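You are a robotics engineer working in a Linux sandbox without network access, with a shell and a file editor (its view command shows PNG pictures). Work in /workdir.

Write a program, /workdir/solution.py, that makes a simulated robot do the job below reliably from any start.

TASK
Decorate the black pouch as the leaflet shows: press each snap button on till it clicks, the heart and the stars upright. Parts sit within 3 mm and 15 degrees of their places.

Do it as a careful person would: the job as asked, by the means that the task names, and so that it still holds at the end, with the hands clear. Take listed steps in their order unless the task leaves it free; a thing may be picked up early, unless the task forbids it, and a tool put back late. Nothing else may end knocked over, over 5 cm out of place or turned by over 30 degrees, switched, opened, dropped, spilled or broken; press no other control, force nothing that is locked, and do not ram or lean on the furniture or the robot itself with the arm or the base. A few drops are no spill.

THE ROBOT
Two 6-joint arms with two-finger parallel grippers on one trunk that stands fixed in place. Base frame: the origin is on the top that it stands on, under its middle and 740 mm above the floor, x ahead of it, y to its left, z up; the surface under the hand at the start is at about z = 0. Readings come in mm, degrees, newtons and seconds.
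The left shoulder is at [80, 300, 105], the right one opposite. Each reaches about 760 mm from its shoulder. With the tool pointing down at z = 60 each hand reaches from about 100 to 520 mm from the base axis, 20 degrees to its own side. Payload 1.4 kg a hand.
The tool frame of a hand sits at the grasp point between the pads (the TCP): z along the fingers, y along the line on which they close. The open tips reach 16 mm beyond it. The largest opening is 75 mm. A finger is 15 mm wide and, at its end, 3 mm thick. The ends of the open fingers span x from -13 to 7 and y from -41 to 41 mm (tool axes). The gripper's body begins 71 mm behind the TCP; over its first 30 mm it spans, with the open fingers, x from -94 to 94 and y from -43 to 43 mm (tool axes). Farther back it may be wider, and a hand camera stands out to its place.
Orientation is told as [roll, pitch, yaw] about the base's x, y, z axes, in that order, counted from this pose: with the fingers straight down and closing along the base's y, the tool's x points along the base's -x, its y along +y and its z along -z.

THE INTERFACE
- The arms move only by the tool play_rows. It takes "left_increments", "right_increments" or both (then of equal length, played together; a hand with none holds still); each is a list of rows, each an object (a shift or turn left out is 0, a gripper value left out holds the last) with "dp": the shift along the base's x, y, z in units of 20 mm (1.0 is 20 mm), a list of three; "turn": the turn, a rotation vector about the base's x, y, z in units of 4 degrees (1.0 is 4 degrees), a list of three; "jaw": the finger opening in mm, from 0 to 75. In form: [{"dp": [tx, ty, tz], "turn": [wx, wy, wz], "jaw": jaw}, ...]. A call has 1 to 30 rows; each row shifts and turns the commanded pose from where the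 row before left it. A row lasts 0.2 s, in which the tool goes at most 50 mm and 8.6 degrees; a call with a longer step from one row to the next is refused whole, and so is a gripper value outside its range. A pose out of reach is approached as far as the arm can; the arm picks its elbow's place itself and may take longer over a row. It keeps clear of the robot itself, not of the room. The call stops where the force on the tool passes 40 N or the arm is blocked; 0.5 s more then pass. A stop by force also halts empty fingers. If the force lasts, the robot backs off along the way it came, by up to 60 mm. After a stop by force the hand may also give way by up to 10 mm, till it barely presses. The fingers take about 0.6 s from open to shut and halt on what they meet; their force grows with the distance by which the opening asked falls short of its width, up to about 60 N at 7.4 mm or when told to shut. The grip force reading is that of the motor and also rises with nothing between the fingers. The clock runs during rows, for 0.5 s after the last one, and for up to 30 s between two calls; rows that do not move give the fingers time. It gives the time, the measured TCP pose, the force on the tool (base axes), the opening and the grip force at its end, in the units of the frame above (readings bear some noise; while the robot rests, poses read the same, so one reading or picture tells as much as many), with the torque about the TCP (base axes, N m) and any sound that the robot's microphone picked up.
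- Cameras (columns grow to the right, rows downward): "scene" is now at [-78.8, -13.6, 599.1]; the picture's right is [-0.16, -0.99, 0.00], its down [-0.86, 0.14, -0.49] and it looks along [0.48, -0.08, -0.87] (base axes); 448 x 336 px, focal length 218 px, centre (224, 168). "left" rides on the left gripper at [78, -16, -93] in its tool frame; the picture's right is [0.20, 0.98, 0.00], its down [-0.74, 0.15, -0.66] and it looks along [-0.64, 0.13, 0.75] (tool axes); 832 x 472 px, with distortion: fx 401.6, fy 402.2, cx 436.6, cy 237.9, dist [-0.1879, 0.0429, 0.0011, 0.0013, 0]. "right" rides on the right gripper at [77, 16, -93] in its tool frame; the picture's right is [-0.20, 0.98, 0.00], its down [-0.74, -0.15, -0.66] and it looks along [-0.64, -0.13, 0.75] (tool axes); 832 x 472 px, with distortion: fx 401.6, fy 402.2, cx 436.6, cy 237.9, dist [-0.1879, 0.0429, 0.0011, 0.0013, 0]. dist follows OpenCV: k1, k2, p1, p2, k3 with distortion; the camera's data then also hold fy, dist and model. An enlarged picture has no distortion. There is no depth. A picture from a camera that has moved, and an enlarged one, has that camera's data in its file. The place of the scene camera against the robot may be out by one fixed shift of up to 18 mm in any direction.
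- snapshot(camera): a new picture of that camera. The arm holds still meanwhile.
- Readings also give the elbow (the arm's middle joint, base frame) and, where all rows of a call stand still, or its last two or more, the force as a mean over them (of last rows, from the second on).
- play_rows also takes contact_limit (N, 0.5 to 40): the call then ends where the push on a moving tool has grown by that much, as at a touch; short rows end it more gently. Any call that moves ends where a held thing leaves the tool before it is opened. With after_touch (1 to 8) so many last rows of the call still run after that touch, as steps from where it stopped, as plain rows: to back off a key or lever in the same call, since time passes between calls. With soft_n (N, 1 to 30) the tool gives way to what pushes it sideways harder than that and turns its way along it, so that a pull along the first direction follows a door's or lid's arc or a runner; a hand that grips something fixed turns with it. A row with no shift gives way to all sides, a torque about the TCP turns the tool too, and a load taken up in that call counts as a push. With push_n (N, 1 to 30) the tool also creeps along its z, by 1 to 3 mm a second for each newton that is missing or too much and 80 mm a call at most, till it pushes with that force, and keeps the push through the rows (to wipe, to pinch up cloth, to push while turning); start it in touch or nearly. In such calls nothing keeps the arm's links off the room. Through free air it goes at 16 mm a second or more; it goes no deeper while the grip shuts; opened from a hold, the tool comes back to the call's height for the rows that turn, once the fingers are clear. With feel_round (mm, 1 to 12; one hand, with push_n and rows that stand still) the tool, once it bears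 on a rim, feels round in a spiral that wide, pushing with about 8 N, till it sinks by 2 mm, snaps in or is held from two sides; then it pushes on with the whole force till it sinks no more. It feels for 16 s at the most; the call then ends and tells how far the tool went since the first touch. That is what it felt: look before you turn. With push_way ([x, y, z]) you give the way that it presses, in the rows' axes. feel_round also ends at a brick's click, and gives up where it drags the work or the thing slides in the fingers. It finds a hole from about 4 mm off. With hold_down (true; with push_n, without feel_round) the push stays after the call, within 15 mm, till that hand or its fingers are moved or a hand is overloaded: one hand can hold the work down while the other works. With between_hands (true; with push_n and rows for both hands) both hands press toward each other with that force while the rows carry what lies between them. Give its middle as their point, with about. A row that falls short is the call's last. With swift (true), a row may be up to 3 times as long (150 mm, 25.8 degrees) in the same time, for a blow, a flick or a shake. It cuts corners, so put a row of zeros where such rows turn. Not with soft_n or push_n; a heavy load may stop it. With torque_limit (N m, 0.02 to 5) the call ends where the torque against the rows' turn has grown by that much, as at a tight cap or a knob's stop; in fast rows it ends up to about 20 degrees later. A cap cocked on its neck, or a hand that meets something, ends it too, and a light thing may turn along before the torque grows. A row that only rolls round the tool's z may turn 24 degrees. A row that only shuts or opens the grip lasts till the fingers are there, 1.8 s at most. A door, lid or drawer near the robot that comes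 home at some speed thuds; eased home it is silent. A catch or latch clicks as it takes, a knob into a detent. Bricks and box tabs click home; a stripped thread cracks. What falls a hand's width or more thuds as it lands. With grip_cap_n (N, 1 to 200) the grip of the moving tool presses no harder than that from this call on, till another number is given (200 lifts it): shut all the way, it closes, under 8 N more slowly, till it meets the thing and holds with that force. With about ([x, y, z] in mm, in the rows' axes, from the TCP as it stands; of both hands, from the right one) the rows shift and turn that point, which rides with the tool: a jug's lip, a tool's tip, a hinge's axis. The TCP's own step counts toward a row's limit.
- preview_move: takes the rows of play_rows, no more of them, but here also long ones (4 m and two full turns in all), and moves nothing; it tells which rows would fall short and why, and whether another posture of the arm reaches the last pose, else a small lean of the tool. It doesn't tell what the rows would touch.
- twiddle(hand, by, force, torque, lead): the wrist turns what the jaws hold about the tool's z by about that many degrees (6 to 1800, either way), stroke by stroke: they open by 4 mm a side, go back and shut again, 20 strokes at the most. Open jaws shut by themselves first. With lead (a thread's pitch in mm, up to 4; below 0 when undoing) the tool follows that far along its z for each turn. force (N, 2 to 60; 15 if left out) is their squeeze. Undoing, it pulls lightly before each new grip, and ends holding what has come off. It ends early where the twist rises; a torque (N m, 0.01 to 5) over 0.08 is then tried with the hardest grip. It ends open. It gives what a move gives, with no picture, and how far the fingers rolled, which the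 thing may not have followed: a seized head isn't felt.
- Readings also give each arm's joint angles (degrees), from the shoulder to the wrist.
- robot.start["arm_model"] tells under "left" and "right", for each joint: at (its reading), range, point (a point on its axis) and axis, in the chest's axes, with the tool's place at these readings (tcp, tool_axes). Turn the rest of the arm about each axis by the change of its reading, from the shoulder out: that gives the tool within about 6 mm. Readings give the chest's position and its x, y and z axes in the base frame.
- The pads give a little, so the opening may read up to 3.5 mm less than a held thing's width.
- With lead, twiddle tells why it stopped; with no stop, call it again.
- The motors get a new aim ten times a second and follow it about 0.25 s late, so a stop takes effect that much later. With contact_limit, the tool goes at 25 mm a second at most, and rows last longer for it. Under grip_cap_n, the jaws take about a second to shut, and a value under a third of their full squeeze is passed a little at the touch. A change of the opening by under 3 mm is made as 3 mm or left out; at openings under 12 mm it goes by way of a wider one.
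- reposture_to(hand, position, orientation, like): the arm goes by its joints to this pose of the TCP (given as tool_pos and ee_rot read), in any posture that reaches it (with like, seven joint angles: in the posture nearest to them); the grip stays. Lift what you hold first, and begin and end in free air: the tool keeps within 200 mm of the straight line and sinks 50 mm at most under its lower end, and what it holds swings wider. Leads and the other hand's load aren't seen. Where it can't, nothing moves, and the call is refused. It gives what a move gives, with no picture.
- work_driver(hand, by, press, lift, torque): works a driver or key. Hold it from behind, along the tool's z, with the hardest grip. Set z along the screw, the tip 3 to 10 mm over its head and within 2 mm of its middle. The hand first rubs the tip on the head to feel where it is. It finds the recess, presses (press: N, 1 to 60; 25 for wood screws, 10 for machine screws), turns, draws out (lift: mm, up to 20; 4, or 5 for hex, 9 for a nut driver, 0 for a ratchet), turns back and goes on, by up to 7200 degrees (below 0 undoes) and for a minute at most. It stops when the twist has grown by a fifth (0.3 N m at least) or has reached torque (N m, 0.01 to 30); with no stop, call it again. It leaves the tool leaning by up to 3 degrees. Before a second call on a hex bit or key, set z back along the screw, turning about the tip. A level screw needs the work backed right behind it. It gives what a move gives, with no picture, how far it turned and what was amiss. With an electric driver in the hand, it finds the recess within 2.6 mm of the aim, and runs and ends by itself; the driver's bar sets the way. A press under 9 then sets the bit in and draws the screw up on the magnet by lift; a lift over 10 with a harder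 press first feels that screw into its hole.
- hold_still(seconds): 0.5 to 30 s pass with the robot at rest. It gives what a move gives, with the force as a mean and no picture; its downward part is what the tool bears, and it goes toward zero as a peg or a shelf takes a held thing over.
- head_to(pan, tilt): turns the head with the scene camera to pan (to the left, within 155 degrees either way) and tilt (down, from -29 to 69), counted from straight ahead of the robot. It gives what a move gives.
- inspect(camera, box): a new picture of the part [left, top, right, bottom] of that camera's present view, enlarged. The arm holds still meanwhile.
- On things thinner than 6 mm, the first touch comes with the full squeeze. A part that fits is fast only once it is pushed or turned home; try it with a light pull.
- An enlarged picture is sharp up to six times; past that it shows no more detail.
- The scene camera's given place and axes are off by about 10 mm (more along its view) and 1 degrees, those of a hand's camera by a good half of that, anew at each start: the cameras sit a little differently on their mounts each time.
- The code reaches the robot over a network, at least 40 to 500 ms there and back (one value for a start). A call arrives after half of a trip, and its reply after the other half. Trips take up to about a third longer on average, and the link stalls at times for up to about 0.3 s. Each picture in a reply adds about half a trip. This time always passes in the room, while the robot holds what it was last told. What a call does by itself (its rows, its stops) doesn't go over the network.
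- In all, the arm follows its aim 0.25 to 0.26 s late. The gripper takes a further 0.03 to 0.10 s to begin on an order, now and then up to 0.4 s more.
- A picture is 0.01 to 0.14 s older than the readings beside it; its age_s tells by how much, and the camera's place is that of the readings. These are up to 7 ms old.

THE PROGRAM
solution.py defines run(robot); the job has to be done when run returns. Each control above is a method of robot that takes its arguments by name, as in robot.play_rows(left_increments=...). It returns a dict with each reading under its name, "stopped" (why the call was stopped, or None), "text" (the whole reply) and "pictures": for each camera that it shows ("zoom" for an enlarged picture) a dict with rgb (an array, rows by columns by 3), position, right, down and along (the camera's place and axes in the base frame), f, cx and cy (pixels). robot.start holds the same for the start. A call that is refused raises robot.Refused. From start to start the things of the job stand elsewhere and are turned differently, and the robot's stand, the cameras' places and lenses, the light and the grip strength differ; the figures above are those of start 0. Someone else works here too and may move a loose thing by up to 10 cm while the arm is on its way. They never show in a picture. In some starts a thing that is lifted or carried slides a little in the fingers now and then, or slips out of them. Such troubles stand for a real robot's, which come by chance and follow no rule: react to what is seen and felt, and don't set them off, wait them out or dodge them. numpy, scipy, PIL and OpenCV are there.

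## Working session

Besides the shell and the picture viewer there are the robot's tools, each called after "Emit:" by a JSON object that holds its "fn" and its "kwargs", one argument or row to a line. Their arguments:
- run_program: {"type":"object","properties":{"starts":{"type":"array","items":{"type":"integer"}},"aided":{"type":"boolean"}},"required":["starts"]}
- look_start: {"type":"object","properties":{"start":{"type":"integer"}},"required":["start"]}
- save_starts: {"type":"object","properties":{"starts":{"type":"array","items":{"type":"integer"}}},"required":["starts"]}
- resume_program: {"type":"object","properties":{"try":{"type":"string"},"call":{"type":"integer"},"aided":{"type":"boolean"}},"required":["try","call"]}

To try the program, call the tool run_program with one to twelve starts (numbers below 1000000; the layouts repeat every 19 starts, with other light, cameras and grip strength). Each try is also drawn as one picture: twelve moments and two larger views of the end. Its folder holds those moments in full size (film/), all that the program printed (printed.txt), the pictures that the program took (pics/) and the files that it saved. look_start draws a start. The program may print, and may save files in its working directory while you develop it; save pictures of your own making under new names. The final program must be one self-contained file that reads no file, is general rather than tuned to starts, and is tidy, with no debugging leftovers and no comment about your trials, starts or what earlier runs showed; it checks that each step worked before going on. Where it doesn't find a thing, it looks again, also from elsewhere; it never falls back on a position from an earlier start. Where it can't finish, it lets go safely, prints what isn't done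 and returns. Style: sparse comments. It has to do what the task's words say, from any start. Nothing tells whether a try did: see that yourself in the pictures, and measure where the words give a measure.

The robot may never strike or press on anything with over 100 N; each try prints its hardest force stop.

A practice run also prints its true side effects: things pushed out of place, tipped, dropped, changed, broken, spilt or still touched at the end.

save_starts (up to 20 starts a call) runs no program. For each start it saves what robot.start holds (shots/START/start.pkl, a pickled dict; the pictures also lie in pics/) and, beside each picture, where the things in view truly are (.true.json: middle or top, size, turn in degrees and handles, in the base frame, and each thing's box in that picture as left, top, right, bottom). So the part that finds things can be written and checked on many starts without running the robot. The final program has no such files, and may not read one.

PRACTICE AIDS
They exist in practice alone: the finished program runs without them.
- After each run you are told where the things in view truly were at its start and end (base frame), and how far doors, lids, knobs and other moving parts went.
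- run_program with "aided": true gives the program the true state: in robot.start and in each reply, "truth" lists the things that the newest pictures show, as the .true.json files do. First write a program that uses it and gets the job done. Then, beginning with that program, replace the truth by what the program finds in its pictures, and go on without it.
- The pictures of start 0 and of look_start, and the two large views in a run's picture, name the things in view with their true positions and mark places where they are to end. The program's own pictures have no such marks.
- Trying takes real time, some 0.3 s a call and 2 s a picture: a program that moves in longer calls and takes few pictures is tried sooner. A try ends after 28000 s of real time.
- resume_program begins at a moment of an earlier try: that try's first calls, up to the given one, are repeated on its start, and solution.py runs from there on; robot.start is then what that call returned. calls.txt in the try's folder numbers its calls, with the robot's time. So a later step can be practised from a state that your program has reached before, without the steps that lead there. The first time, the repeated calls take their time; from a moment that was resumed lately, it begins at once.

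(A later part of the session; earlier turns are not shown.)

Emit:
{"fn": "run_program", "kwargs": {
  "starts": [5],
  "aided": true
}}

```text
start 5: the program crashed; ended at 2 s after 4 calls; force stops 0; side effects: none; picture: runs/004_start5/film.png
truly, at the start (base frame, mm): leather pouch middle [305.0, -40.0, 7.0], turned -90.0 degrees; round snap button middle [180.0, 17.0, 8.0], turned 18.0 degrees; star snap button middle [411.0, -7.0, 6.0], turned 50.0 degrees; round snap button middle [411.0, -58.0, 8.0], turned 132.0 degrees; round snap button middle [210.0, 279.0, 8.0], turned 152.0 degrees; round snap button middle [81.0, 111.0, 8.0], turned 132.0 degrees; round snap button middle [416.0, -150.0, 8.0], turned 22.0 degrees; round snap button middle [209.0, -152.0, 8.0], turned 116.0 degrees; heart snap button middle [423.0, -228.0, 7.0], turned 61.0 degrees; star snap button middle [83.0, -134.0, 6.0], turned 127.0 degrees; round snap button middle [161.0, -33.0, 8.0], turned -36.0 degrees; spare snap button middle [318.0, -260.0, 17.0], turned -90.0 degrees; spare snap button middle [318.0, 224.0, 17.0], turned -90.0 degrees; button board middle [295.0, -260.0, 6.0], turned -90.0 degrees; button board middle [295.0, 180.0, 6.0], turned -90.0 degrees; leaflet middle [567.0, -14.0, 133.0], turned -90.0 degrees
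truly, at the end (base frame, mm): leather pouch middle [305.0, -40.0, 7.0], turned -90.0 degrees; round snap button middle [180.0, 17.0, 8.0], turned 18.0 degrees; star snap button middle [411.0, -7.0, 6.0], turned 50.0 degrees; round snap button middle [411.0, -58.0, 8.0], turned 132.0 degrees; round snap button middle [210.0, 279.0, 8.0], turned 152.0 degrees; round snap button middle [416.0, -150.0, 8.0], turned 22.0 degrees; round snap button middle [209.0, -152.0, 8.0], turned 116.0 degrees; heart snap button middle [423.0, -228.0, 7.0], turned 61.0 degrees; round snap button middle [161.0, -33.0, 8.0], turned -36.0 degrees; spare snap button middle [318.0, -260.0, 17.0], turned -90.0 degrees; spare snap button middle [318.0, 224.0, 17.0], turned -90.0 degrees; button board middle [295.0, -260.0, 6.0], turned -90.0 degrees; button board middle [295.0, 180.0, 6.0], turned -90.0 degrees; suede tassel middle [649.0, -370.0, 305.0], turned -96.0 degrees; leaflet middle [567.0, -14.0, 133.0], turned -90.0 degrees; suede tassel middle [649.0, -460.0, 305.0], turned -91.0 degrees
3.05 times; it has an f, cx and cy of its own {'position': array([-4.960e+01, -1.000e-01,  6.339e+02]), 'right': array([-8.e-04, -1.e+00,  0.e+00]), 'down': array([-6.434e-01,  5.000e-04, -7.655e-01]), 'along': array([ 7.655e-01, -6.000e-04, -6.434e-01]), 'f': 650.1, 'cx': 214.8, 'cy': 180.2, 'age_s': 0.04, 'rgb': (336, 448, 3)}
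Traceback (most recent call last):
  File "solution.py", line 19, in run
    print(r['time'], {k:(v.shape if k=='rgb' else v) for k,v in r['pictures']['zoom'].items()})
          ~^^^^^^^^
KeyError: 'time'
```

```bash
cd /workdir; sed -i "s/r\['time'\], //" solution.py
```

```text
(no output)
```

Emit:
{"fn": "run_program", "kwargs": {
  "starts": [5],
  "aided": true
}}

```text
start 5: the program ran to its end; ended at 5 s after 12 calls; force stops 0; side effects: none; picture: runs/005_start5/film.png
truly, at the start (base frame, mm): leather pouch middle [305.0, -40.0, 7.0], turned -90.0 degrees; round snap button middle [180.0, 17.0, 8.0], turned 18.0 degrees; star snap button middle [411.0, -7.0, 6.0], turned 50.0 degrees; round snap button middle [411.0, -58.0, 8.0], turned 132.0 degrees; round snap button middle [210.0, 279.0, 8.0], turned 152.0 degrees; round snap button middle [81.0, 111.0, 8.0], turned 132.0 degrees; round snap button middle [416.0, -150.0, 8.0], turned 22.0 degrees; round snap button middle [209.0, -152.0, 8.0], turned 116.0 degrees; heart snap button middle [423.0, -228.0, 7.0], turned 61.0 degrees; star snap button middle [83.0, -134.0, 6.0], turned 127.0 degrees; round snap button middle [161.0, -33.0, 8.0], turned -36.0 degrees; spare snap button middle [318.0, -260.0, 17.0], turned -90.0 degrees; spare snap button middle [318.0, 224.0, 17.0], turned -90.0 degrees; button board middle [295.0, -260.0, 6.0], turned -90.0 degrees; button board middle [295.0, 180.0, 6.0], turned -90.0 degrees; leaflet middle [567.0, -14.0, 133.0], turned -90.0 degrees
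truly, at the end (base frame, mm): leather pouch middle [305.0, -40.0, 7.0], turned -90.0 degrees; round snap button middle [180.0, 17.0, 8.0], turned 18.0 degrees; star snap button middle [411.0, -7.0, 6.0], turned 50.0 degrees; round snap button middle [411.0, -58.0, 8.0], turned 132.0 degrees; round snap button middle [210.0, 279.0, 8.0], turned 152.0 degrees; round snap button middle [81.0, 111.0, 8.0], turned 132.0 degrees; round snap button middle [416.0, -150.0, 8.0], turned 22.0 degrees; round snap button middle [209.0, -152.0, 8.0], turned 116.0 degrees; heart snap button middle [423.0, -228.0, 7.0], turned 61.0 degrees; star snap button middle [83.0, -134.0, 6.0], turned 127.0 degrees; round snap button middle [161.0, -33.0, 8.0], turned -36.0 degrees; spare snap button middle [318.0, -260.0, 17.0], turned -90.0 degrees; spare snap button middle [318.0, 224.0, 17.0], turned -90.0 degrees; button board middle [295.0, -260.0, 6.0], turned -90.0 degrees; button board middle [295.0, 180.0, 6.0], turned -90.0 degrees; suede tassel middle [649.0, -370.0, 305.0], turned -96.0 degrees
3.05 times; it has an f, cx and cy of its own {'position': array([-4.950e+01, -1.000e-01,  6.342e+02]), 'right': array([-8.e-04, -1.e+00,  0.e+00]), 'down': array([-6.416e-01,  5.000e-04, -7.670e-01]), 'along': array([ 7.670e-01, -6.000e-04, -6.416e-01]), 'f': 650.1, 'cx': 214.8, 'cy': 177.2, 'age_s': 0.016, 'rgb': (336, 448, 3)}
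{'position': array([-4.950e+01, -1.000e-01,  6.342e+02]), 'right': array([-8.e-04, -1.e+00,  0.e+00]), 'down': array([-6.416e-01,  5.000e-04, -7.670e-01]), 'along': array([ 7.670e-01, -6.000e-04, -6.416e-01]), 'f': 1300.2, 'cx': 419.5, 'cy': 354.3, 'age_s': 0.02, 'rgb': (336, 448, 3)}
{'position': array([-4.950e+01, -1.000e-01,  6.342e+02]), 'right': array([-8.e-04, -1.e+00,  0.e+00]), 'down': array([-6.416e-01,  5.000e-04, -7.670e-01]), 'along': array([ 7.670e-01, -6.000e-04, -6.416e-01]), 'f': 1300.2, 'cx': 419.5, 'cy': 18.3, 'age_s': 0.047, 'rgb': (336, 448, 3)}
{'position': array([-4.950e+01, -1.000e-01,  6.342e+02]), 'right': array([-8.e-04, -1.e+00,  0.e+00]), 'down': array([-6.416e-01,  5.000e-04, -7.670e-01]), 'along': array([ 7.670e-01, -6.000e-04, -6.416e-01]), 'f': 1300.2, 'cx': -8.1, 'cy': 354.3, 'age_s': 0.031, 'rgb': (336, 448, 3)}
{'position': array([-4.950e+01, -1.000e-01,  6.342e+02]), 'right': array([-8.e-04, -1.e+00,  0.e+00]), 'down': array([-6.416e-01,  5.000e-04, -7.670e-01]), 'along': array([ 7.670e-01, -6.000e-04, -6.416e-01]), 'f': 1300.2, 'cx': -8.1, 'cy': 18.3, 'age_s': 0.035, 'rgb': (336, 448, 3)}
{'position': array([-7.680e+01, -1.000e-01,  5.998e+02]), 'right': array([-8.e-04, -1.e+00,  0.e+00]), 'down': array([-8.664e-01,  7.000e-04, -4.993e-01]), 'along': array([ 4.993e-01, -4.000e-04, -8.664e-01]), 'f': 1191.8, 'cx': 162.4, 'cy': 229.6, 'age_s': 0.032, 'rgb': (336, 448, 3)}
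{'position': array([-7.680e+01, -1.000e-01,  5.998e+02]), 'right': array([-8.e-04, -1.e+00,  0.e+00]), 'down': array([-8.664e-01,  7.000e-04, -4.993e-01]), 'along': array([ 4.993e-01, -4.000e-04, -8.664e-01]), 'f': 425.6, 'cx': 202.0, 'cy': 162.0, 'age_s': 0.019, 'rgb': (336, 448, 3)}
{'position': array([ 323. , -281.6,  218. ]), 'right': array([ 0.2032,  0.9791, -0.0063]), 'down': array([ 0.7674, -0.1552,  0.6221]), 'along': array([ 0.6081, -0.1313, -0.783 ]), 'f': 837.1, 'cx': 384.2, 'cy': 552.6, 'age_s': 0.018, 'rgb': (474, 832, 3)}
```

```bash
cd /workdir; ls -R runs/005*; cat runs/005*/calls.txt; cat runs/005*/printed.txt | cut -c1-600
```

```text
runs/005_start5:
calls.txt
film
film.png
pics
printed.txt
solution.py

runs/005_start5/film:
00_0s.png
01_0s.png
02_1s.png
03_1s.png
04_1s.png
05_1s.png
06_4s.png
07_4s.png
08_4s.png
09_4s.png
10_5s.png
11_5s.png

runs/005_start5/pics:
000_left.json
000_left.png
000_right.json
000_right.png
000_scene.json
000_scene.png
002_scene.json
002_scene.png
003_zoom.json
003_zoom.png
004_zoom.json
004_zoom.png
005_zoom.json
005_zoom.png
006_zoom.json
006_zoom.png
007_zoom.json
007_zoom.png
009_scene.json
009_scene.png
010_zoom.json
010_zoom.png
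011_zoom.json
011_zoom.png
012_zoom.json
012_zoom.png
1 1.4 s head_to
2 1.5 s snapshot
3 1.6 s inspect
4 1.8 s inspect
5 1.9 s inspect
6 2.1 s inspect
7 2.3 s inspect
8 3.7 s head_to
9 3.8 s snapshot
10 3.9 s inspect
11 4.2 s inspect
12 4.4 s inspect
3.05 times; it has an f, cx and cy of its own {'position': array([-4.950e+01, -1.000e-01,  6.342e+02]), 'right': array([-8.e-04, -1.e+00,  0.e+00]), 'down': array([-6.416e-01,  5.000e-04, -7.670e-01]), 'along': array([ 7.670e-01, -6.000e-04, -6.416e-01]), 'f': 650.1, 'cx': 214.8, 'cy': 177.2, 'age_s': 0.016, 'rgb': (336, 448, 3)}
{'position': array([-4.950e+01, -1.000e-01,  6.342e+02]), 'right': array([-8.e-04, -1.e+00,  0.e+00]), 'down': array([-6.416e-01,  5.000e-04, -7.670e-01]), 'along': array([ 7.670e-01, -6.000e-04, -6.416e-01]), 'f': 1300.2, 'cx': 419.5, 'cy': 354.3, 'age_s': 0.02, 'rgb': (336, 448, 3)}
{'position': array([-4.950e+01, -1.000e-01,  6.342e+02]), 'right': array([-8.e-04, -1.e+00,  0.e+00]), 'down': array([-6.416e-01,  5.000e-04, -7.670e-01]), 'along': array([ 7.670e-01, -6.000e-04, -6.416e-01]), 'f': 1300.2, 'cx': 419.5, 'cy': 18.3, 'age_s': 0.047, 'rgb': (336, 448, 3)}
{'position': array([-4.950e+01, -1.000e-01,  6.342e+02]), 'right': array([-8.e-04, -1.e+00,  0.e+00]), 'down': array([-6.416e-01,  5.000e-04, -7.670e-01]), 'along': array([ 7.670e-01, -6.000e-04, -6.416e-01]), 'f': 1300.2, 'cx': -8.1, 'cy': 354.3, 'age_s': 0.031, 'rgb': (336, 448, 3)}
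{'position': array([-4.950e+01, -1.000e-01,  6.342e+02]), 'right': array([-8.e-04, -1.e+00,  0.e+00]), 'down': array([-6.416e-01,  5.000e-04, -7.670e-01]), 'along': array([ 7.670e-01, -6.000e-04, -6.416e-01]), 'f': 1300.2, 'cx': -8.1, 'cy': 18.3, 'age_s': 0.035, 'rgb': (336, 448, 3)}
{'position': array([-7.680e+01, -1.000e-01,  5.998e+02]), 'right': array([-8.e-04, -1.e+00,  0.e+00]), 'down': array([-8.664e-01,  7.000e-04, -4.993e-01]), 'along': array([ 4.993e-01, -4.000e-04, -8.664e-01]), 'f': 1191.8, 'cx': 162.4, 'cy': 229.6, 'age_s': 0.032, 'rgb': (336, 448, 3)}
{'position': array([-7.680e+01, -1.000e-01,  5.998e+02]), 'right': array([-8.e-04, -1.e+00,  0.e+00]), 'down': array([-8.664e-01,  7.000e-04, -4.993e-01]), 'along': array([ 4.993e-01, -4.000e-04, -8.664e-01]), 'f': 425.6, 'cx': 202.0, 'cy': 162.0, 'age_s': 0.019, 'rgb': (336, 448, 3)}
{'position': array([ 323. , -281.6,  218. ]), 'right': array([ 0.2032,  0.9791, -0.0063]), 'down': array([ 0.7674, -0.1552,  0.6221]), 'along': array([ 0.6081, -0.1313, -0.783 ]), 'f': 837.1, 'cx': 384.2, 'cy': 552.6, 'age_s': 0.018, 'rgb': (474, 832, 3)}
```

```bash
cd /workdir; python3 -c "
from PIL import Image
d='runs/005_start5/pics/'
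W=Image.new('RGB',(896,672))
for n,(x,y) in zip(['004','005','006','007'],[(0,0),(0,336),(428,0),(428,336)]):
    W.paste(Image.open(d+n+'_zoom.png'),(x,y))
W.resize((1568,1176),Image.LANCZOS).save('pics/leaf.png')
W=Image.new('RGB',(1792,672))
W.paste(Image.open(d+'010_zoom.png').resize((896,672),Image.LANCZOS),(0,0))
W.paste(Image.open(d+'011_zoom.png').resize((896,672),Image.LANCZOS),(896,0))
W.save('pics/pouch.png')
"
```

```text
(no output)
```

View /workdir/pics/leaf.png

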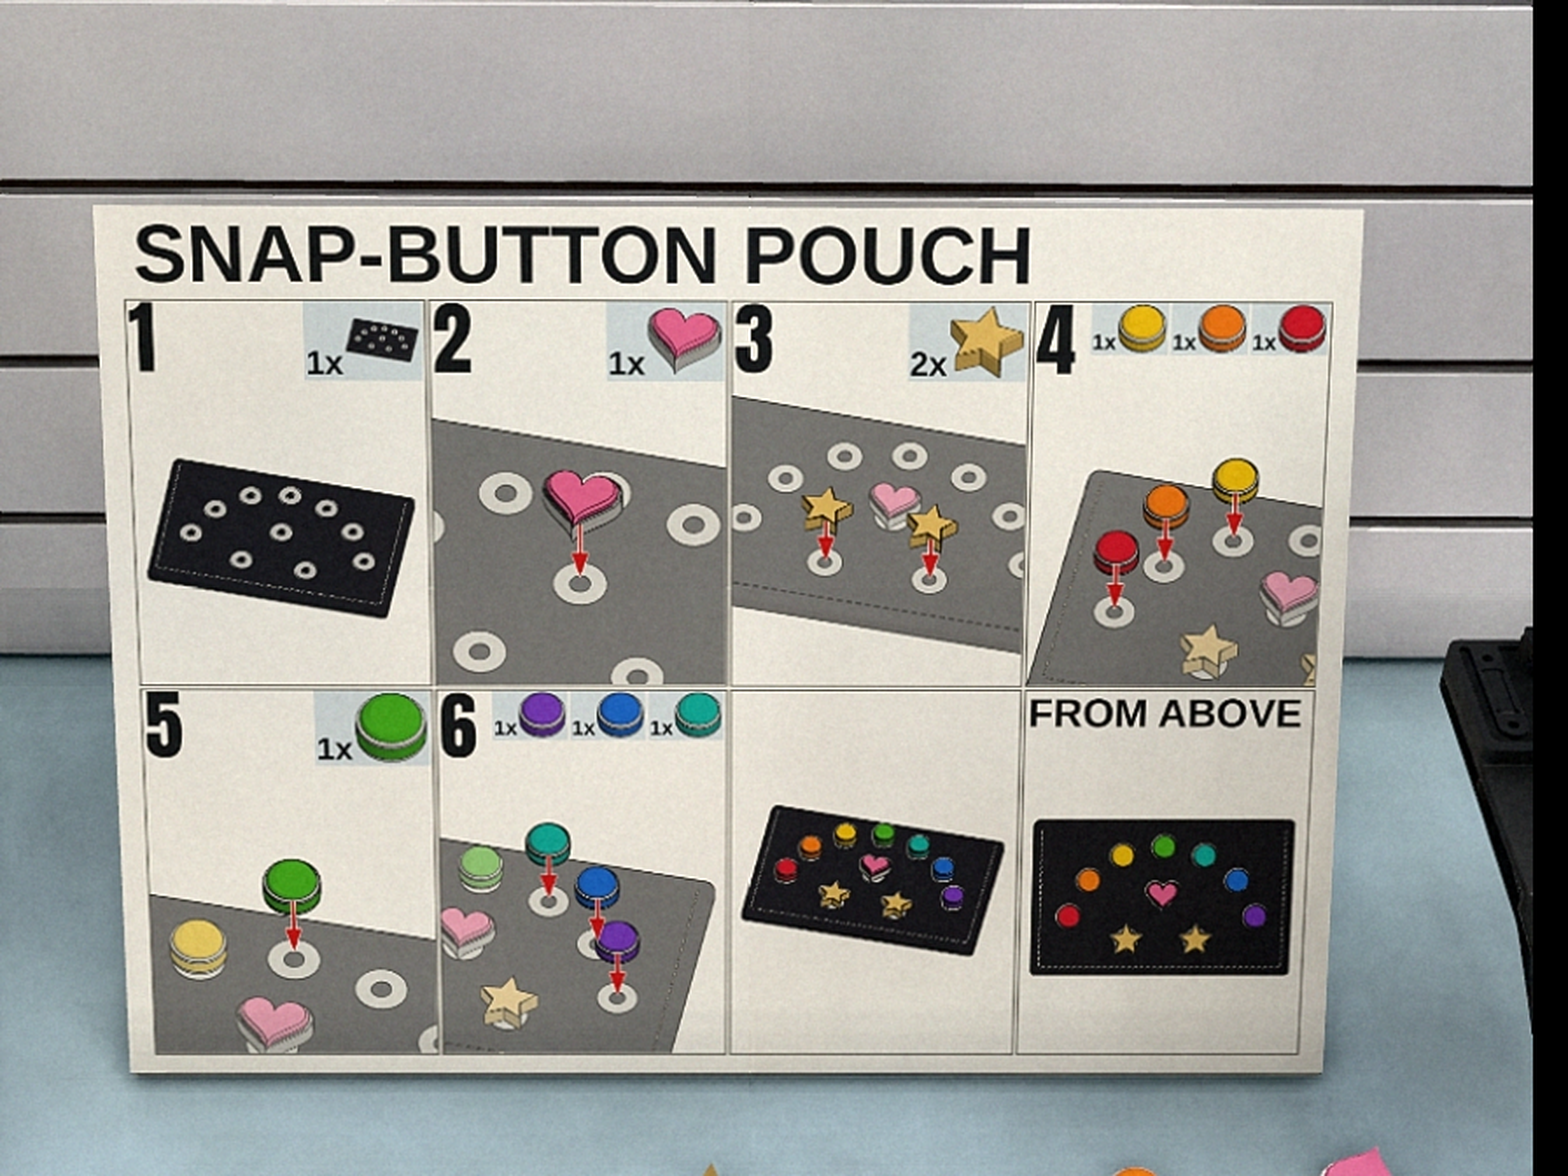

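View /workdir/pics/pouch.png

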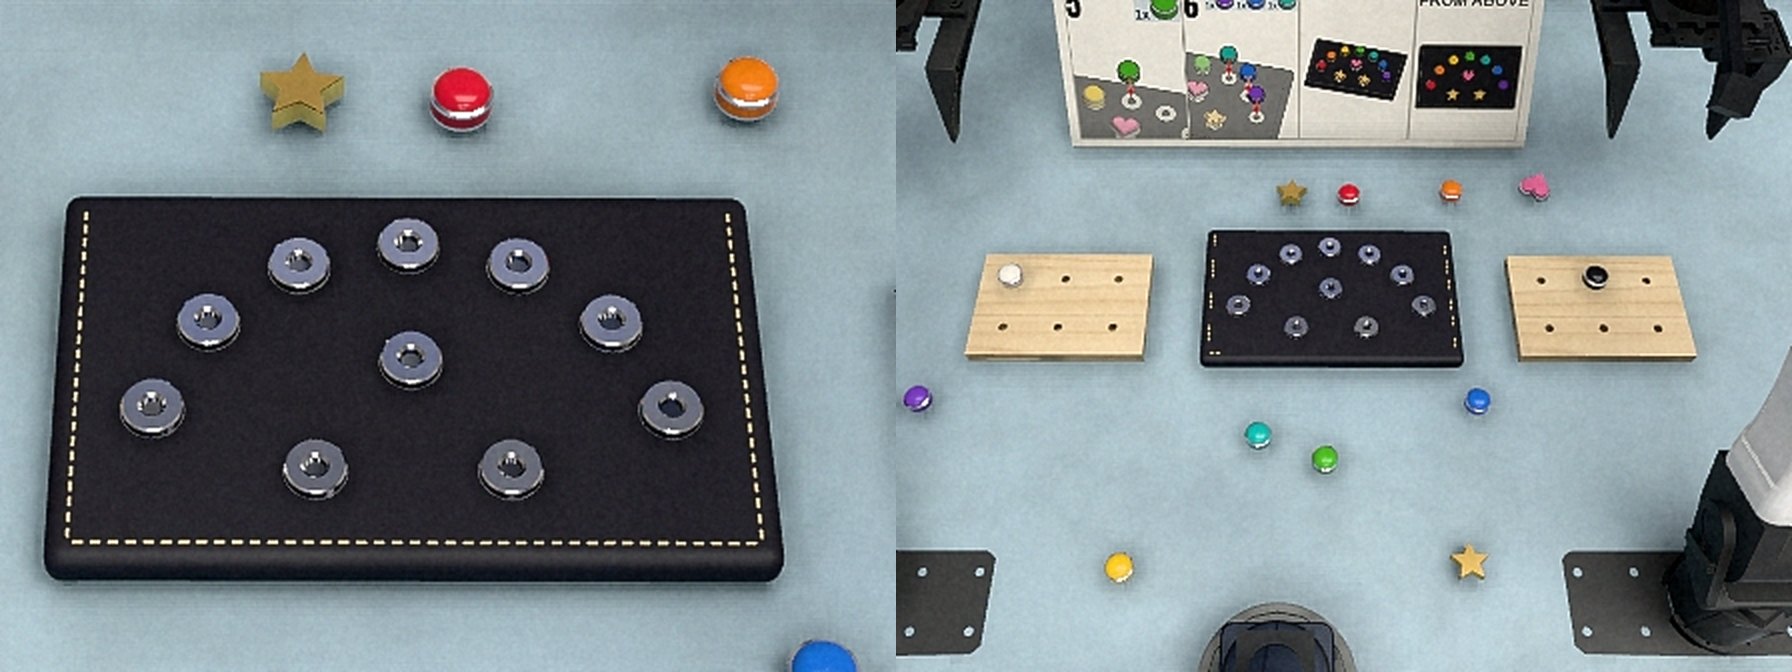

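View /workdir/runs/005_start5/film.png

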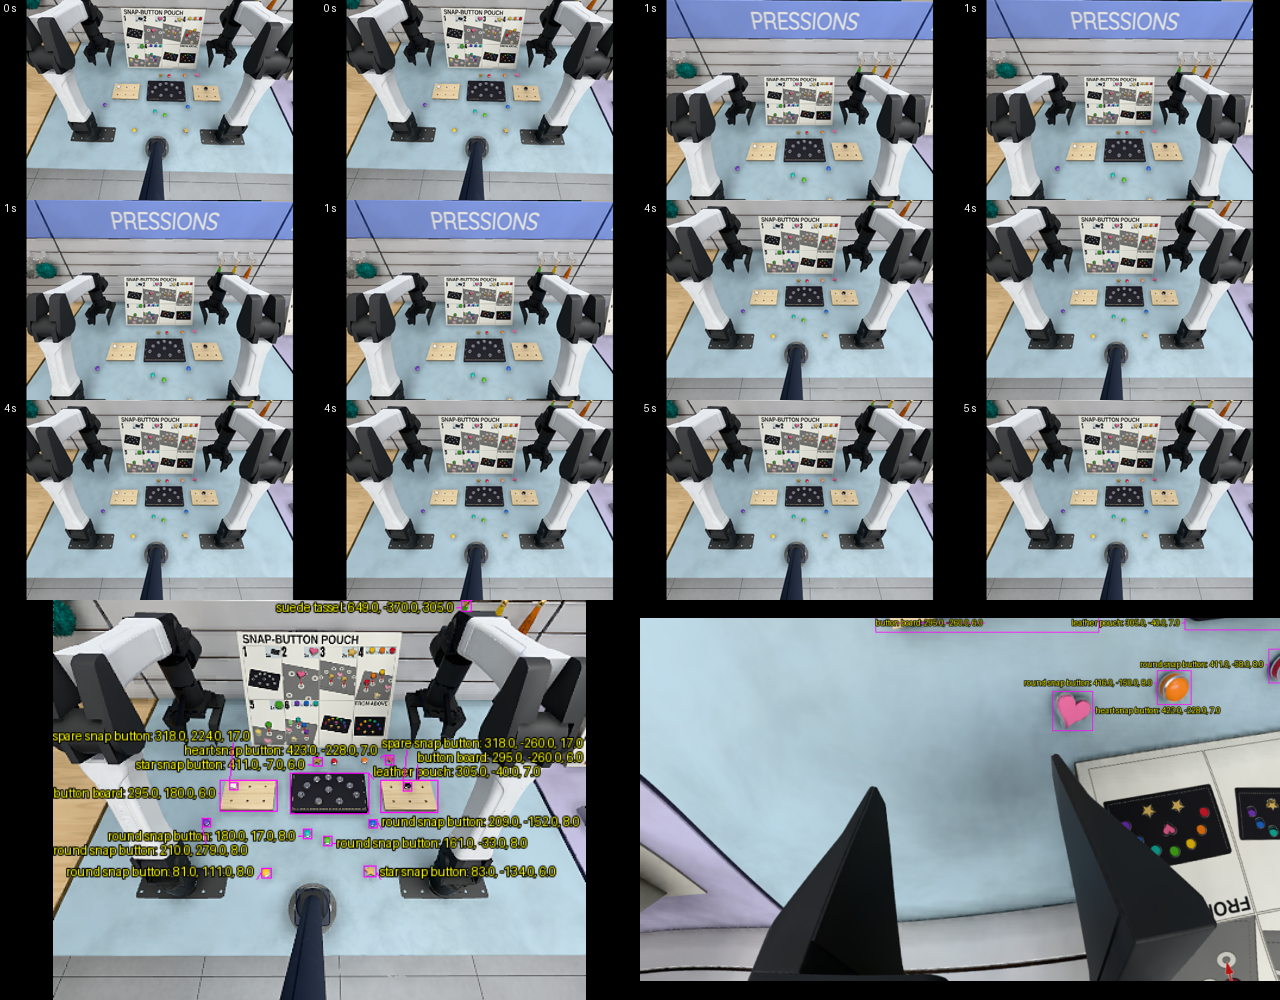

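```bash
cd /workdir; mkdir -p dev
cat > dev/base.py <<'E'
import numpy as np, pickle, time, cv2
from scipy.spatial.transform import Rotation as Rot
np.set_printoptions(precision=2, suppress=True, linewidth=200)
DOWN=np.diag([-1.,1,-1])
def rpy(a): return Rot.from_euler('xyz',a,degrees=True).as_matrix()@DOWN
class Bot:
    def __init__(s,robot):
        s.r=robot; s.last=robot.start; s.log=[]
        s.cmd={h:s.pose(h) for h in('left','right')}
    def pose(s,h): return np.array(s.last[h+'_tool_pos'],float), rpy(s.last[h+'_ee_rot'])
    def rec(s,tag,r):
        s.log.append((tag,r))
        if 'left_tool_pos' in r: s.last=r
        return r
    def show(s,h,tag=''):
        r=s.last
        print(tag,'t',r['time'],'cmd',s.cmd[h][0],'pos',r[h+'_tool_pos'],'rot',r[h+'_ee_rot'],'F',r[h+'_wrist_force'],'gap',r[h+'_finger_gap'],r[h+'_gripper_force'],'stop',r['stopped'],list(r.get('pictures',{})))
    def move(s,h,p,R=None,jaw=None,step=25,still=0,tag='',**kw):
        p0,R0=s.cmd[h]; p=np.array(p,float); R=R0 if R is None else R
        w=Rot.from_matrix(R@R0.T).as_rotvec(degrees=True)
        n=int(max(1,np.ceil(np.linalg.norm(p-p0)/step),np.ceil(np.linalg.norm(w)/8)))
        rows=[{'dp':list((p-p0)/n/20),'turn':list(w/n/4)} for _ in range(n)]+[{} for _ in range(still)]
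        if jaw is not None: rows[0]['jaw']=jaw
        for i in range(0,len(rows),30):
            s.rec(tag,s.r.play_rows(**{h+'_increments':rows[i:i+30]},**kw))
        s.cmd[h]=(p,R); s.show(h,tag); return s.last
    def save(s): pickle.dump(s.log,open('log.pkl','wb'))
E
cat > dev/e1.py <<'E'
def run(robot):
    b=Bot(robot); h='right'
    r=b.move(h,[330,-100,110],rpy([0,0,30]),tag='over'); print(r['text']); print(r.keys())
    r=b.move(h,[330,-100,110],tag='still')
    r=b.move(h,[330,-100,110],tag='still')
    b.rec('snap',robot.snapshot(camera=h))
    r=b.move(h,[320,-40,70],tag='low')
    b.rec('snap',robot.snapshot(camera=h))
    for ax in range(3):
        for d in [1,1,1,1,1,-1,-1,-1,-1,-1,-1,-1,3,3,-3,-3]:
            p=b.cmd[h][0].copy(); p[ax]+=d
            b.move(h,p,tag=f'ax{ax} {d}')
    b.save()
E
cat dev/base.py dev/e1.py > solution.py
```

```text
(no output)
```

Emit:
{"fn": "run_program", "kwargs": {
  "starts": [5],
  "aided": true
}}

```text
start 5: the program ran to its end; ended at 45 s after 54 calls; force stops 0; side effects: none; picture: runs/006_start5/film.png
truly, at the start (base frame, mm): leather pouch middle [305.0, -40.0, 7.0], turned -90.0 degrees; round snap button middle [180.0, 17.0, 8.0], turned 18.0 degrees; star snap button middle [411.0, -7.0, 6.0], turned 50.0 degrees; round snap button middle [411.0, -58.0, 8.0], turned 132.0 degrees; round snap button middle [210.0, 279.0, 8.0], turned 152.0 degrees; round snap button middle [81.0, 111.0, 8.0], turned 132.0 degrees; round snap button middle [416.0, -150.0, 8.0], turned 22.0 degrees; round snap button middle [209.0, -152.0, 8.0], turned 116.0 degrees; heart snap button middle [423.0, -228.0, 7.0], turned 61.0 degrees; star snap button middle [83.0, -134.0, 6.0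], turned 127.0 degrees; round snap button middle [161.0, -33.0, 8.0], turned -36.0 degrees; spare snap button middle [318.0, -260.0, 17.0], turned -90.0 degrees; spare snap button middle [318.0, 224.0, 17.0], turned -90.0 degrees; button board middle [295.0, -260.0, 6.0], turned -90.0 degrees; button board middle [295.0, 180.0, 6.0], turned -90.0 degrees; leaflet middle [567.0, -14.0, 133.0], turned -90.0 degrees
truly, at the end (base frame, mm): leather pouch middle [305.0, -40.0, 7.0], turned -90.0 degrees; round snap button middle [180.0, 17.0, 8.0], turned 18.0 degrees; star snap button middle [411.0, -7.0, 6.0], turned 50.0 degrees; round snap button middle [411.0, -58.0, 8.0], turned 132.0 degrees; round snap button middle [210.0, 279.0, 8.0], turned 152.0 degrees; round snap button middle [81.0, 111.0, 8.0], turned 132.0 degrees; round snap button middle [416.0, -150.0, 8.0], turned 22.0 degrees; round snap button middle [209.0, -152.0, 8.0], turned 116.0 degrees; heart snap button middle [423.0, -228.0, 7.0], turned 61.0 degrees; star snap button middle [83.0, -134.0, 6.0], turned 127.0 degrees; round snap button middle [161.0, -33.0, 8.0], turned -36.0 degrees; spare snap button middle [318.0, 224.0, 17.0], turned -90.0 degrees; button board middle [295.0, 180.0, 6.0], turned -90.0 degrees; spare snap button middle [318.0, -260.0, 17.0], turned -90.0 degrees; button board middle [295.0, -260.0, 6.0], turned -90.0 degrees; leaflet middle [567.0, -14.0, 133.0], turned -90.0 degrees
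. -39.  70.] pos [317.1, -39.0, 68.7] rot [0.0, 0.4, 30.1] F [-3.3, -3.4, -1.5] gap 74.9 0.1 stop None []
ax1 3 t 30.1 cmd [318. -36.  70.] pos [318.6, -35.6, 71.0] rot [0.2, -0.2, 30.1] F [-0.9, -1.5, -0.8] gap 74.9 0.0 stop None []
ax1 -3 t 30.9 cmd [318. -39.  70.] pos [318.9, -36.8, 70.6] rot [0.2, -0.1, 30.0] F [1.3, 1.8, 0.9] gap 74.9 0.1 stop None []
ax1 -3 t 31.7 cmd [318. -42.  70.] pos [316.7, -40.6, 67.9] rot [0.0, 0.6, 30.0] F [2.5, 1.6, 0.3] gap 74.9 0.0 stop None []
ax2 1 t 32.5 cmd [318. -42.  71.] pos [316.5, -40.5, 67.8] rot [0.0, 0.6, 30.0] F [-0.6, 0.2, 0.1] gap 74.9 0.0 stop None []
ax2 1 t 33.3 cmd [318. -42.  72.] pos [316.5, -40.6, 68.0] rot [0.0, 0.7, 30.0] F [-0.1, -0.1, -0.1] gap 74.9 0.1 stop None []
ax2 1 t 34.1 cmd [318. -42.  73.] pos [316.5, -40.5, 69.2] rot [0.0, 0.6, 30.0] F [0.1, -0.4, -0.9] gap 74.9 0.1 stop None []
ax2 1 t 35.0 cmd [318. -42.  74.] pos [316.9, -40.4, 69.9] rot [0.0, 0.6, 30.0] F [-0.6, 0.1, -0.3] gap 74.9 0.0 stop None []
ax2 1 t 35.8 cmd [318. -42.  75.] pos [317.0, -40.3, 71.4] rot [0.0, 0.6, 30.0] F [0.2, 1.2, -0.5] gap 74.9 0.0 stop None []
ax2 -1 t 36.6 cmd [318. -42.  74.] pos [317.4, -40.3, 71.6] rot [0.0, 0.5, 30.0] F [-2.2, -0.9, -0.5] gap 74.9 0.2 stop None []
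ax2 -1 t 37.4 cmd [318. -42.  73.] pos [315.7, -40.4, 70.8] rot [0.0, 0.6, 30.1] F [-1.7, -2.6, -2.2] gap 74.9 0.1 stop None []
ax2 -1 t 38.2 cmd [318. -42.  72.] pos [316.6, -40.5, 70.8] rot [0.0, 0.5, 30.0] F [0.1, 0.7, 0.7] gap 74.9 0.0 stop None []
ax2 -1 t 39.0 cmd [318. -42.  71.] pos [317.0, -40.2, 70.4] rot [0.0, 0.4, 30.0] F [0.5, 0.8, 1.1] gap 74.9 0.1 stop None []
ax2 -1 t 39.8 cmd [318. -42.  70.] pos [316.3, -40.9, 68.4] rot [0.0, 0.5, 30.0] F [2.3, 1.3, 0.7] gap 74.9 0.0 stop None []
ax2 -1 t 40.6 cmd [318. -42.  69.] pos [316.4, -40.8, 68.2] rot [0.0, 0.5, 30.0] F [0.1, 0.7, 0.7] gap 74.9 0.1 stop None []
ax2 -1 t 41.4 cmd [318. -42.  68.] pos [317.1, -40.7, 67.2] rot [0.0, 0.3, 30.0] F [-1.6, -0.2, 0.3] gap 74.9 0.0 stop None []
ax2 3 t 42.2 cmd [318. -42.  71.] pos [315.7, -40.2, 68.9] rot [0.0, 0.4, 30.1] F [2.9, 2.3, -1.3] gap 74.9 0.0 stop None []
ax2 3 t 43.0 cmd [318. -42.  74.] pos [317.3, -40.5, 71.1] rot [0.0, 0.3, 30.0] F [-1.2, -0.7, -0.6] gap 74.9 0.1 stop None []
ax2 -3 t 43.8 cmd [318. -42.  71.] pos [317.7, -40.1, 70.8] rot [0.1, 0.2, 30.0] F [1.2, 1.2, 0.3] gap 74.9 0.0 stop None []
ax2 -3 t 44.6 cmd [318. -42.  68.] pos [316.9, -40.9, 67.7] rot [0.0, 0.4, 30.0] F [0.6, 0.9, -0.3] gap 74.9 0.1 stop None []
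```

```bash
cd /workdir; ls runs/006*/ ; ls runs/006*/pics | head -20; cat runs/006*/printed.txt | cut -c1-200 | head -75
```

```text
calls.txt
film
film.png
log.pkl
pics
printed.txt
solution.py
000_left.json
000_left.png
000_right.json
000_right.png
000_scene.json
000_scene.png
004_right.json
004_right.png
007_right.json
007_right.png
over t 2.4 cmd [ 330. -100.  110.] pos [329.8, -100.6, 110.7] rot [0.1, 0.2, 30.0] F [-0.5, -1.0, -0.5] gap 74.9 0.0 stop None []
time: 2.4
left_tool_pos: [397.0, 297.1, 112.0]
left_ee_rot: [-0.2, 1.4, 0.1]
left_wrist_force: [-0.1, -0.8, 0.8]
left_wrist_torque: [-0.01, 0.0, -0.01]
left_finger_gap: 74.9
left_gripper_force: 0.0
left_joint angles: [0.3, 25.8, 0.0, 76.0, 79.6, 89.7, 0.4]
left_elbow: [195.0, 299.1, 342.9]
right_tool_pos: [329.8, -100.6, 110.7]
right_ee_rot: [0.1, 0.2, 30.0]
right_wrist_force: [-0.5, -1.0, -0.5]
right_wrist_torque: [-0.01, 0.01, 0.05]
right_finger_gap: 74.9
right_gripper_force: 0.0
right_joint angles: [35.6, 24.0, 0.0, 78.6, 77.5, 89.8, 5.6]
right_elbow: [164.0, -226.1, 346.2]
right joints allow a turn about the tool's z of: [110.0, -130.0]
chest position: [0.1, 0.2, 105.0]
chest axes: [[1.0, 0.0, 0.0], [0.0, 1.0, 0.0], [0.0, 0.0, 1.0]]
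head pan, tilt: [1.2, 62.1]
dict_keys(['stopped', 'text', 'time', 'left_tool_pos', 'left_ee_rot', 'left_wrist_force', 'left_wrist_torque', 'left_finger_gap', 'left_gripper_force', 'left_joint angles', 'left_elbow', 'right_tool_p
still t 3.2 cmd [ 330. -100.  110.] pos [329.8, -100.8, 110.8] rot [0.0, 0.2, 30.1] F [-0.6, -1.0, -0.6] gap 74.9 0.0 stop None []
still t 4.0 cmd [ 330. -100.  110.] pos [329.8, -100.8, 110.8] rot [0.0, 0.2, 30.1] F [-0.9, -0.7, -0.6] gap 74.9 0.1 stop None []
low t 5.5 cmd [320. -40.  70.] pos [319.1, -40.8, 70.6] rot [0.1, 0.3, 30.1] F [-0.7, -1.0, 2.1] gap 74.9 0.1 stop None []
ax0 1 t 6.5 cmd [321. -40.  70.] pos [319.5, -40.7, 71.0] rot [0.1, 0.2, 30.1] F [-1.2, -1.0, -0.7] gap 74.9 0.0 stop None []
ax0 1 t 7.3 cmd [322. -40.  70.] pos [321.3, -39.2, 70.8] rot [0.2, 0.0, 30.1] F [-0.8, -0.6, -0.8] gap 74.9 0.0 stop None []
ax0 1 t 8.1 cmd [323. -40.  70.] pos [323.0, -39.6, 70.8] rot [0.2, -0.1, 29.9] F [0.7, 1.5, 1.3] gap 74.9 0.1 stop None []
ax0 1 t 8.9 cmd [324. -40.  70.] pos [323.1, -39.2, 70.5] rot [0.2, 0.0, 29.9] F [-1.2, -1.8, 0.0] gap 74.9 0.1 stop None []
ax0 1 t 9.8 cmd [325. -40.  70.] pos [323.6, -38.8, 70.5] rot [0.2, -0.1, 29.9] F [-2.0, -1.6, -0.6] gap 74.9 0.1 stop None []
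ax0 -1 t 10.6 cmd [324. -40.  70.] pos [323.5, -38.7, 70.9] rot [0.2, -0.1, 29.9] F [-0.1, -0.2, 0.6] gap 74.9 0.1 stop None []
ax0 -1 t 11.4 cmd [323. -40.  70.] pos [323.1, -38.4, 70.9] rot [0.2, -0.1, 30.0] F [-0.1, -0.7, -0.3] gap 74.9 0.1 stop None []
ax0 -1 t 12.2 cmd [322. -40.  70.] pos [322.7, -39.0, 70.6] rot [0.2, 0.0, 29.9] F [3.5, 2.5, -0.1] gap 74.9 0.0 stop None []
ax0 -1 t 13.1 cmd [321. -40.  70.] pos [320.8, -39.3, 69.3] rot [0.1, 0.3, 30.1] F [3.1, 1.8, 0.4] gap 74.9 0.0 stop None []
ax0 -1 t 13.9 cmd [320. -40.  70.] pos [320.8, -39.4, 69.2] rot [0.1, 0.4, 30.1] F [1.4, -0.3, -0.7] gap 74.9 0.1 stop None []
ax0 -1 t 14.7 cmd [319. -40.  70.] pos [319.6, -39.3, 68.8] rot [0.0, 0.5, 30.1] F [1.0, 0.7, 0.4] gap 74.9 0.0 stop None []
ax0 -1 t 15.5 cmd [318. -40.  70.] pos [318.2, -39.9, 67.7] rot [0.0, 0.6, 30.1] F [1.9, 1.2, 0.1] gap 74.9 0.0 stop None []
ax0 3 t 16.3 cmd [321. -40.  70.] pos [319.2, -40.1, 67.7] rot [0.0, 0.6, 30.0] F [-0.7, -0.5, -0.2] gap 74.9 0.0 stop None []
ax0 3 t 17.1 cmd [324. -40.  70.] pos [322.9, -38.1, 71.5] rot [0.2, -0.2, 30.0] F [-3.3, -2.5, -0.6] gap 74.9 0.0 stop None []
ax0 -3 t 18.0 cmd [321. -40.  70.] pos [320.8, -38.5, 70.2] rot [0.1, 0.1, 30.1] F [1.4, 1.7, 0.1] gap 74.9 0.0 stop None []
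ax0 -3 t 18.8 cmd [318. -40.  70.] pos [317.9, -39.8, 68.4] rot [0.0, 0.6, 30.1] F [4.9, 3.1, 1.2] gap 74.9 0.0 stop None []
ax1 1 t 19.6 cmd [318. -39.  70.] pos [317.8, -40.0, 68.3] rot [0.0, 0.6, 30.1] F [0.1, -0.3, 0.1] gap 74.9 0.1 stop None []
ax1 1 t 20.4 cmd [318. -38.  70.] pos [317.6, -39.0, 68.7] rot [0.0, 0.6, 30.1] F [0.8, -0.8, -0.2] gap 74.9 0.1 stop None []
ax1 1 t 21.2 cmd [318. -37.  70.] pos [316.9, -38.4, 68.6] rot [0.0, 0.5, 30.1] F [-0.3, -1.2, -0.2] gap 74.9 0.0 stop None []
ax1 1 t 22.0 cmd [318. -36.  70.] pos [317.1, -36.6, 69.8] rot [0.1, 0.2, 30.1] F [0.6, -0.3, -0.1] gap 74.9 0.0 stop None []
ax1 1 t 22.8 cmd [318. -35.  70.] pos [317.5, -35.2, 70.4] rot [0.2, 0.0, 30.1] F [-1.4, -1.7, 0.1] gap 74.9 0.0 stop None []
ax1 -1 t 23.6 cmd [318. -36.  70.] pos [318.0, -35.9, 70.9] rot [0.1, 0.0, 30.1] F [0.2, 0.6, -0.7] gap 74.9 0.1 stop None []
ax1 -1 t 24.4 cmd [318. -37.  70.] pos [317.7, -35.7, 70.4] rot [0.1, 0.0, 30.1] F [1.6, 1.8, 0.6] gap 74.9 0.2 stop None []
ax1 -1 t 25.2 cmd [318. -38.  70.] pos [318.2, -36.3, 70.4] rot [0.1, 0.0, 30.0] F [-0.2, -0.1, 0.8] gap 74.9 0.1 stop None []
ax1 -1 t 26.1 cmd [318. -39.  70.] pos [317.3, -37.2, 68.8] rot [0.1, 0.3, 30.0] F [0.9, 1.1, 0.0] gap 74.9 0.0 stop None []
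ax1 -1 t 26.9 cmd [318. -40.  70.] pos [317.1, -37.8, 68.4] rot [0.0, 0.4, 30.0] F [0.9, 2.1, 0.3] gap 74.9 0.0 stop None []
ax1 -1 t 27.7 cmd [318. -41.  70.] pos [316.7, -38.8, 68.4] rot [0.0, 0.5, 30.0] F [0.6, 1.8, 0.1] gap 74.9 0.2 stop None []
ax1 -1 t 28.5 cmd [318. -42.  70.] pos [317.3, -40.3, 68.3] rot [0.0, 0.5, 30.0] F [1.0, 1.1, -0.3] gap 74.9 0.0 stop None []
ax1 3 t 29.3 cmd [318. -39.  70.] pos [317.1, -39.0, 68.7] rot [0.0, 0.4, 30.1] F [-3.3, -3.4, -1.5] gap 74.9 0.1 stop None []
ax1 3 t 30.1 cmd [318. -36.  70.] pos [318.6, -35.6, 71.0] rot [0.2, -0.2, 30.1] F [-0.9, -1.5, -0.8] gap 74.9 0.0 stop None []
ax1 -3 t 30.9 cmd [318. -39.  70.] pos [318.9, -36.8, 70.6] rot [0.2, -0.1, 30.0] F [1.3, 1.8, 0.9] gap 74.9 0.1 stop None []
ax1 -3 t 31.7 cmd [318. -42.  70.] pos [316.7, -40.6, 67.9] rot [0.0, 0.6, 30.0] F [2.5, 1.6, 0.3] gap 74.9 0.0 stop None []
ax2 1 t 32.5 cmd [318. -42.  71.] pos [316.5, -40.5, 67.8] rot [0.0, 0.6, 30.0] F [-0.6, 0.2, 0.1] gap 74.9 0.0 stop None []
ax2 1 t 33.3 cmd [318. -42.  72.] pos [316.5, -40.6, 68.0] rot [0.0, 0.7, 30.0] F [-0.1, -0.1, -0.1] gap 74.9 0.1 stop None []
ax2 1 t 34.1 cmd [318. -42.  73.] pos [316.5, -40.5, 69.2] rot [0.0, 0.6, 30.0] F [0.1, -0.4, -0.9] gap 74.9 0.1 stop None []
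ax2 1 t 35.0 cmd [318. -42.  74.] pos [316.9, -40.4, 69.9] rot [0.0, 0.6, 30.0] F [-0.6, 0.1, -0.3] gap 74.9 0.0 stop None []
ax2 1 t 35.8 cmd [318. -42.  75.] pos [317.0, -40.3, 71.4] rot [0.0, 0.6, 30.0] F [0.2, 1.2, -0.5] gap 74.9 0.0 stop None []
ax2 -1 t 36.6 cmd [318. -42.  74.] pos [317.4, -40.3, 71.6] rot [0.0, 0.5, 30.0] F [-2.2, -0.9, -0.5] gap 74.9 0.2 stop None []
ax2 -1 t 37.4 cmd [318. -42.  73.] pos [315.7, -40.4, 70.8] rot [0.0, 0.6, 30.1] F [-1.7, -2.6, -2.2] gap 74.9 0.1 stop None []
ax2 -1 t 38.2 cmd [318. -42.  72.] pos [316.6, -40.5, 70.8] rot [0.0, 0.5, 30.0] F [0.1, 0.7, 0.7] gap 74.9 0.0 stop None []
ax2 -1 t 39.0 cmd [318. -42.  71.] pos [317.0, -40.2, 70.4] rot [0.0, 0.4, 30.0] F [0.5, 0.8, 1.1] gap 74.9 0.1 stop None []
ax2 -1 t 39.8 cmd [318. -42.  70.] pos [316.3, -40.9, 68.4] rot [0.0, 0.5, 30.0] F [2.3, 1.3, 0.7] gap 74.9 0.0 stop None []
ax2 -1 t 40.6 cmd [318. -42.  69.] pos [316.4, -40.8, 68.2] rot [0.0, 0.5, 30.0] F [0.1, 0.7, 0.7] gap 74.9 0.1 stop None []
ax2 -1 t 41.4 cmd [318. -42.  68.] pos [317.1, -40.7, 67.2] rot [0.0, 0.3, 30.0] F [-1.6, -0.2, 0.3] gap 74.9 0.0 stop None []
ax2 3 t 42.2 cmd [318. -42.  71.] pos [315.7, -40.2, 68.9] rot [0.0, 0.4, 30.1] F [2.9, 2.3, -1.3] gap 74.9 0.0 stop None []
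ax2 3 t 43.0 cmd [318. -42.  74.] pos [317.3, -40.5, 71.1] rot [0.0, 0.3, 30.0] F [-1.2, -0.7, -0.6] gap 74.9 0.1 stop None []
ax2 -3 t 43.8 cmd [318. -42.  71.] pos [317.7, -40.1, 70.8] rot [0.1, 0.2, 30.0] F [1.2, 1.2, 0.3] gap 74.9 0.0 stop None []
ax2 -3 t 44.6 cmd [318. -42.  68.] pos [316.9, -40.9, 67.7] rot [0.0, 0.4, 30.0] F [0.6, 0.9, -0.3] gap 74.9 0.1 stop None []
```

View /workdir/runs/006_start5/pics/004_right.png

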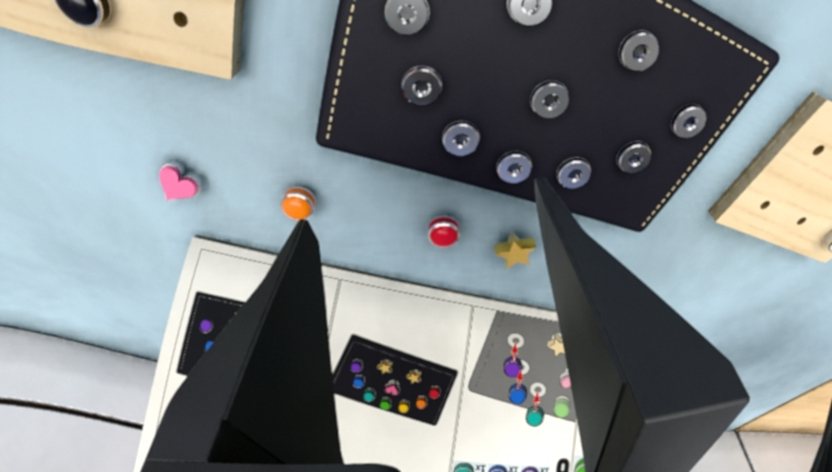

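View /workdir/runs/006_start5/pics/007_right.png

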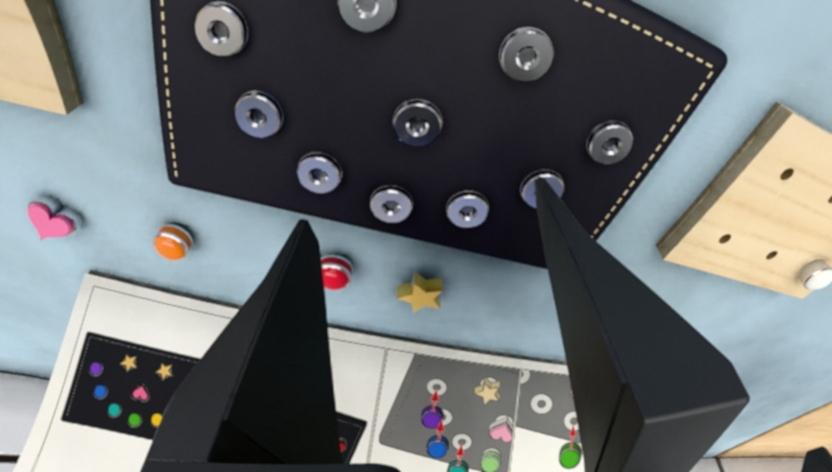

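```bash
cd /workdir; cat runs/006*/calls.txt | head -8; python3 -c "
import pickle
L=pickle.load(open('runs/006_start5/log.pkl','rb'))
print(list(L[0][1].keys())); print(list(L[3][1].keys())); print(L[3][1]['text'][:500])"
```

```text
1 2.4 s play_rows
2 3.2 s play_rows
3 4.0 s play_rows
4 4.2 s snapshot
5 5.5 s play_rows
6 5.6 s snapshot
7 6.5 s play_rows
8 7.3 s play_rows
['stopped', 'text', 'time', 'left_tool_pos', 'left_ee_rot', 'left_wrist_force', 'left_wrist_torque', 'left_finger_gap', 'left_gripper_force', 'left_joint angles', 'left_elbow', 'right_tool_pos', 'right_ee_rot', 'right_wrist_force', 'right_wrist_torque', 'right_finger_gap', 'right_gripper_force', 'right_joint angles', 'right_elbow', "right joints allow a turn about the tool's z of", 'chest position', 'chest axes', 'head pan, tilt', 'truth', 'pictures']
['stopped', 'text', 'taken', 'truth', 'pictures']
taken
```

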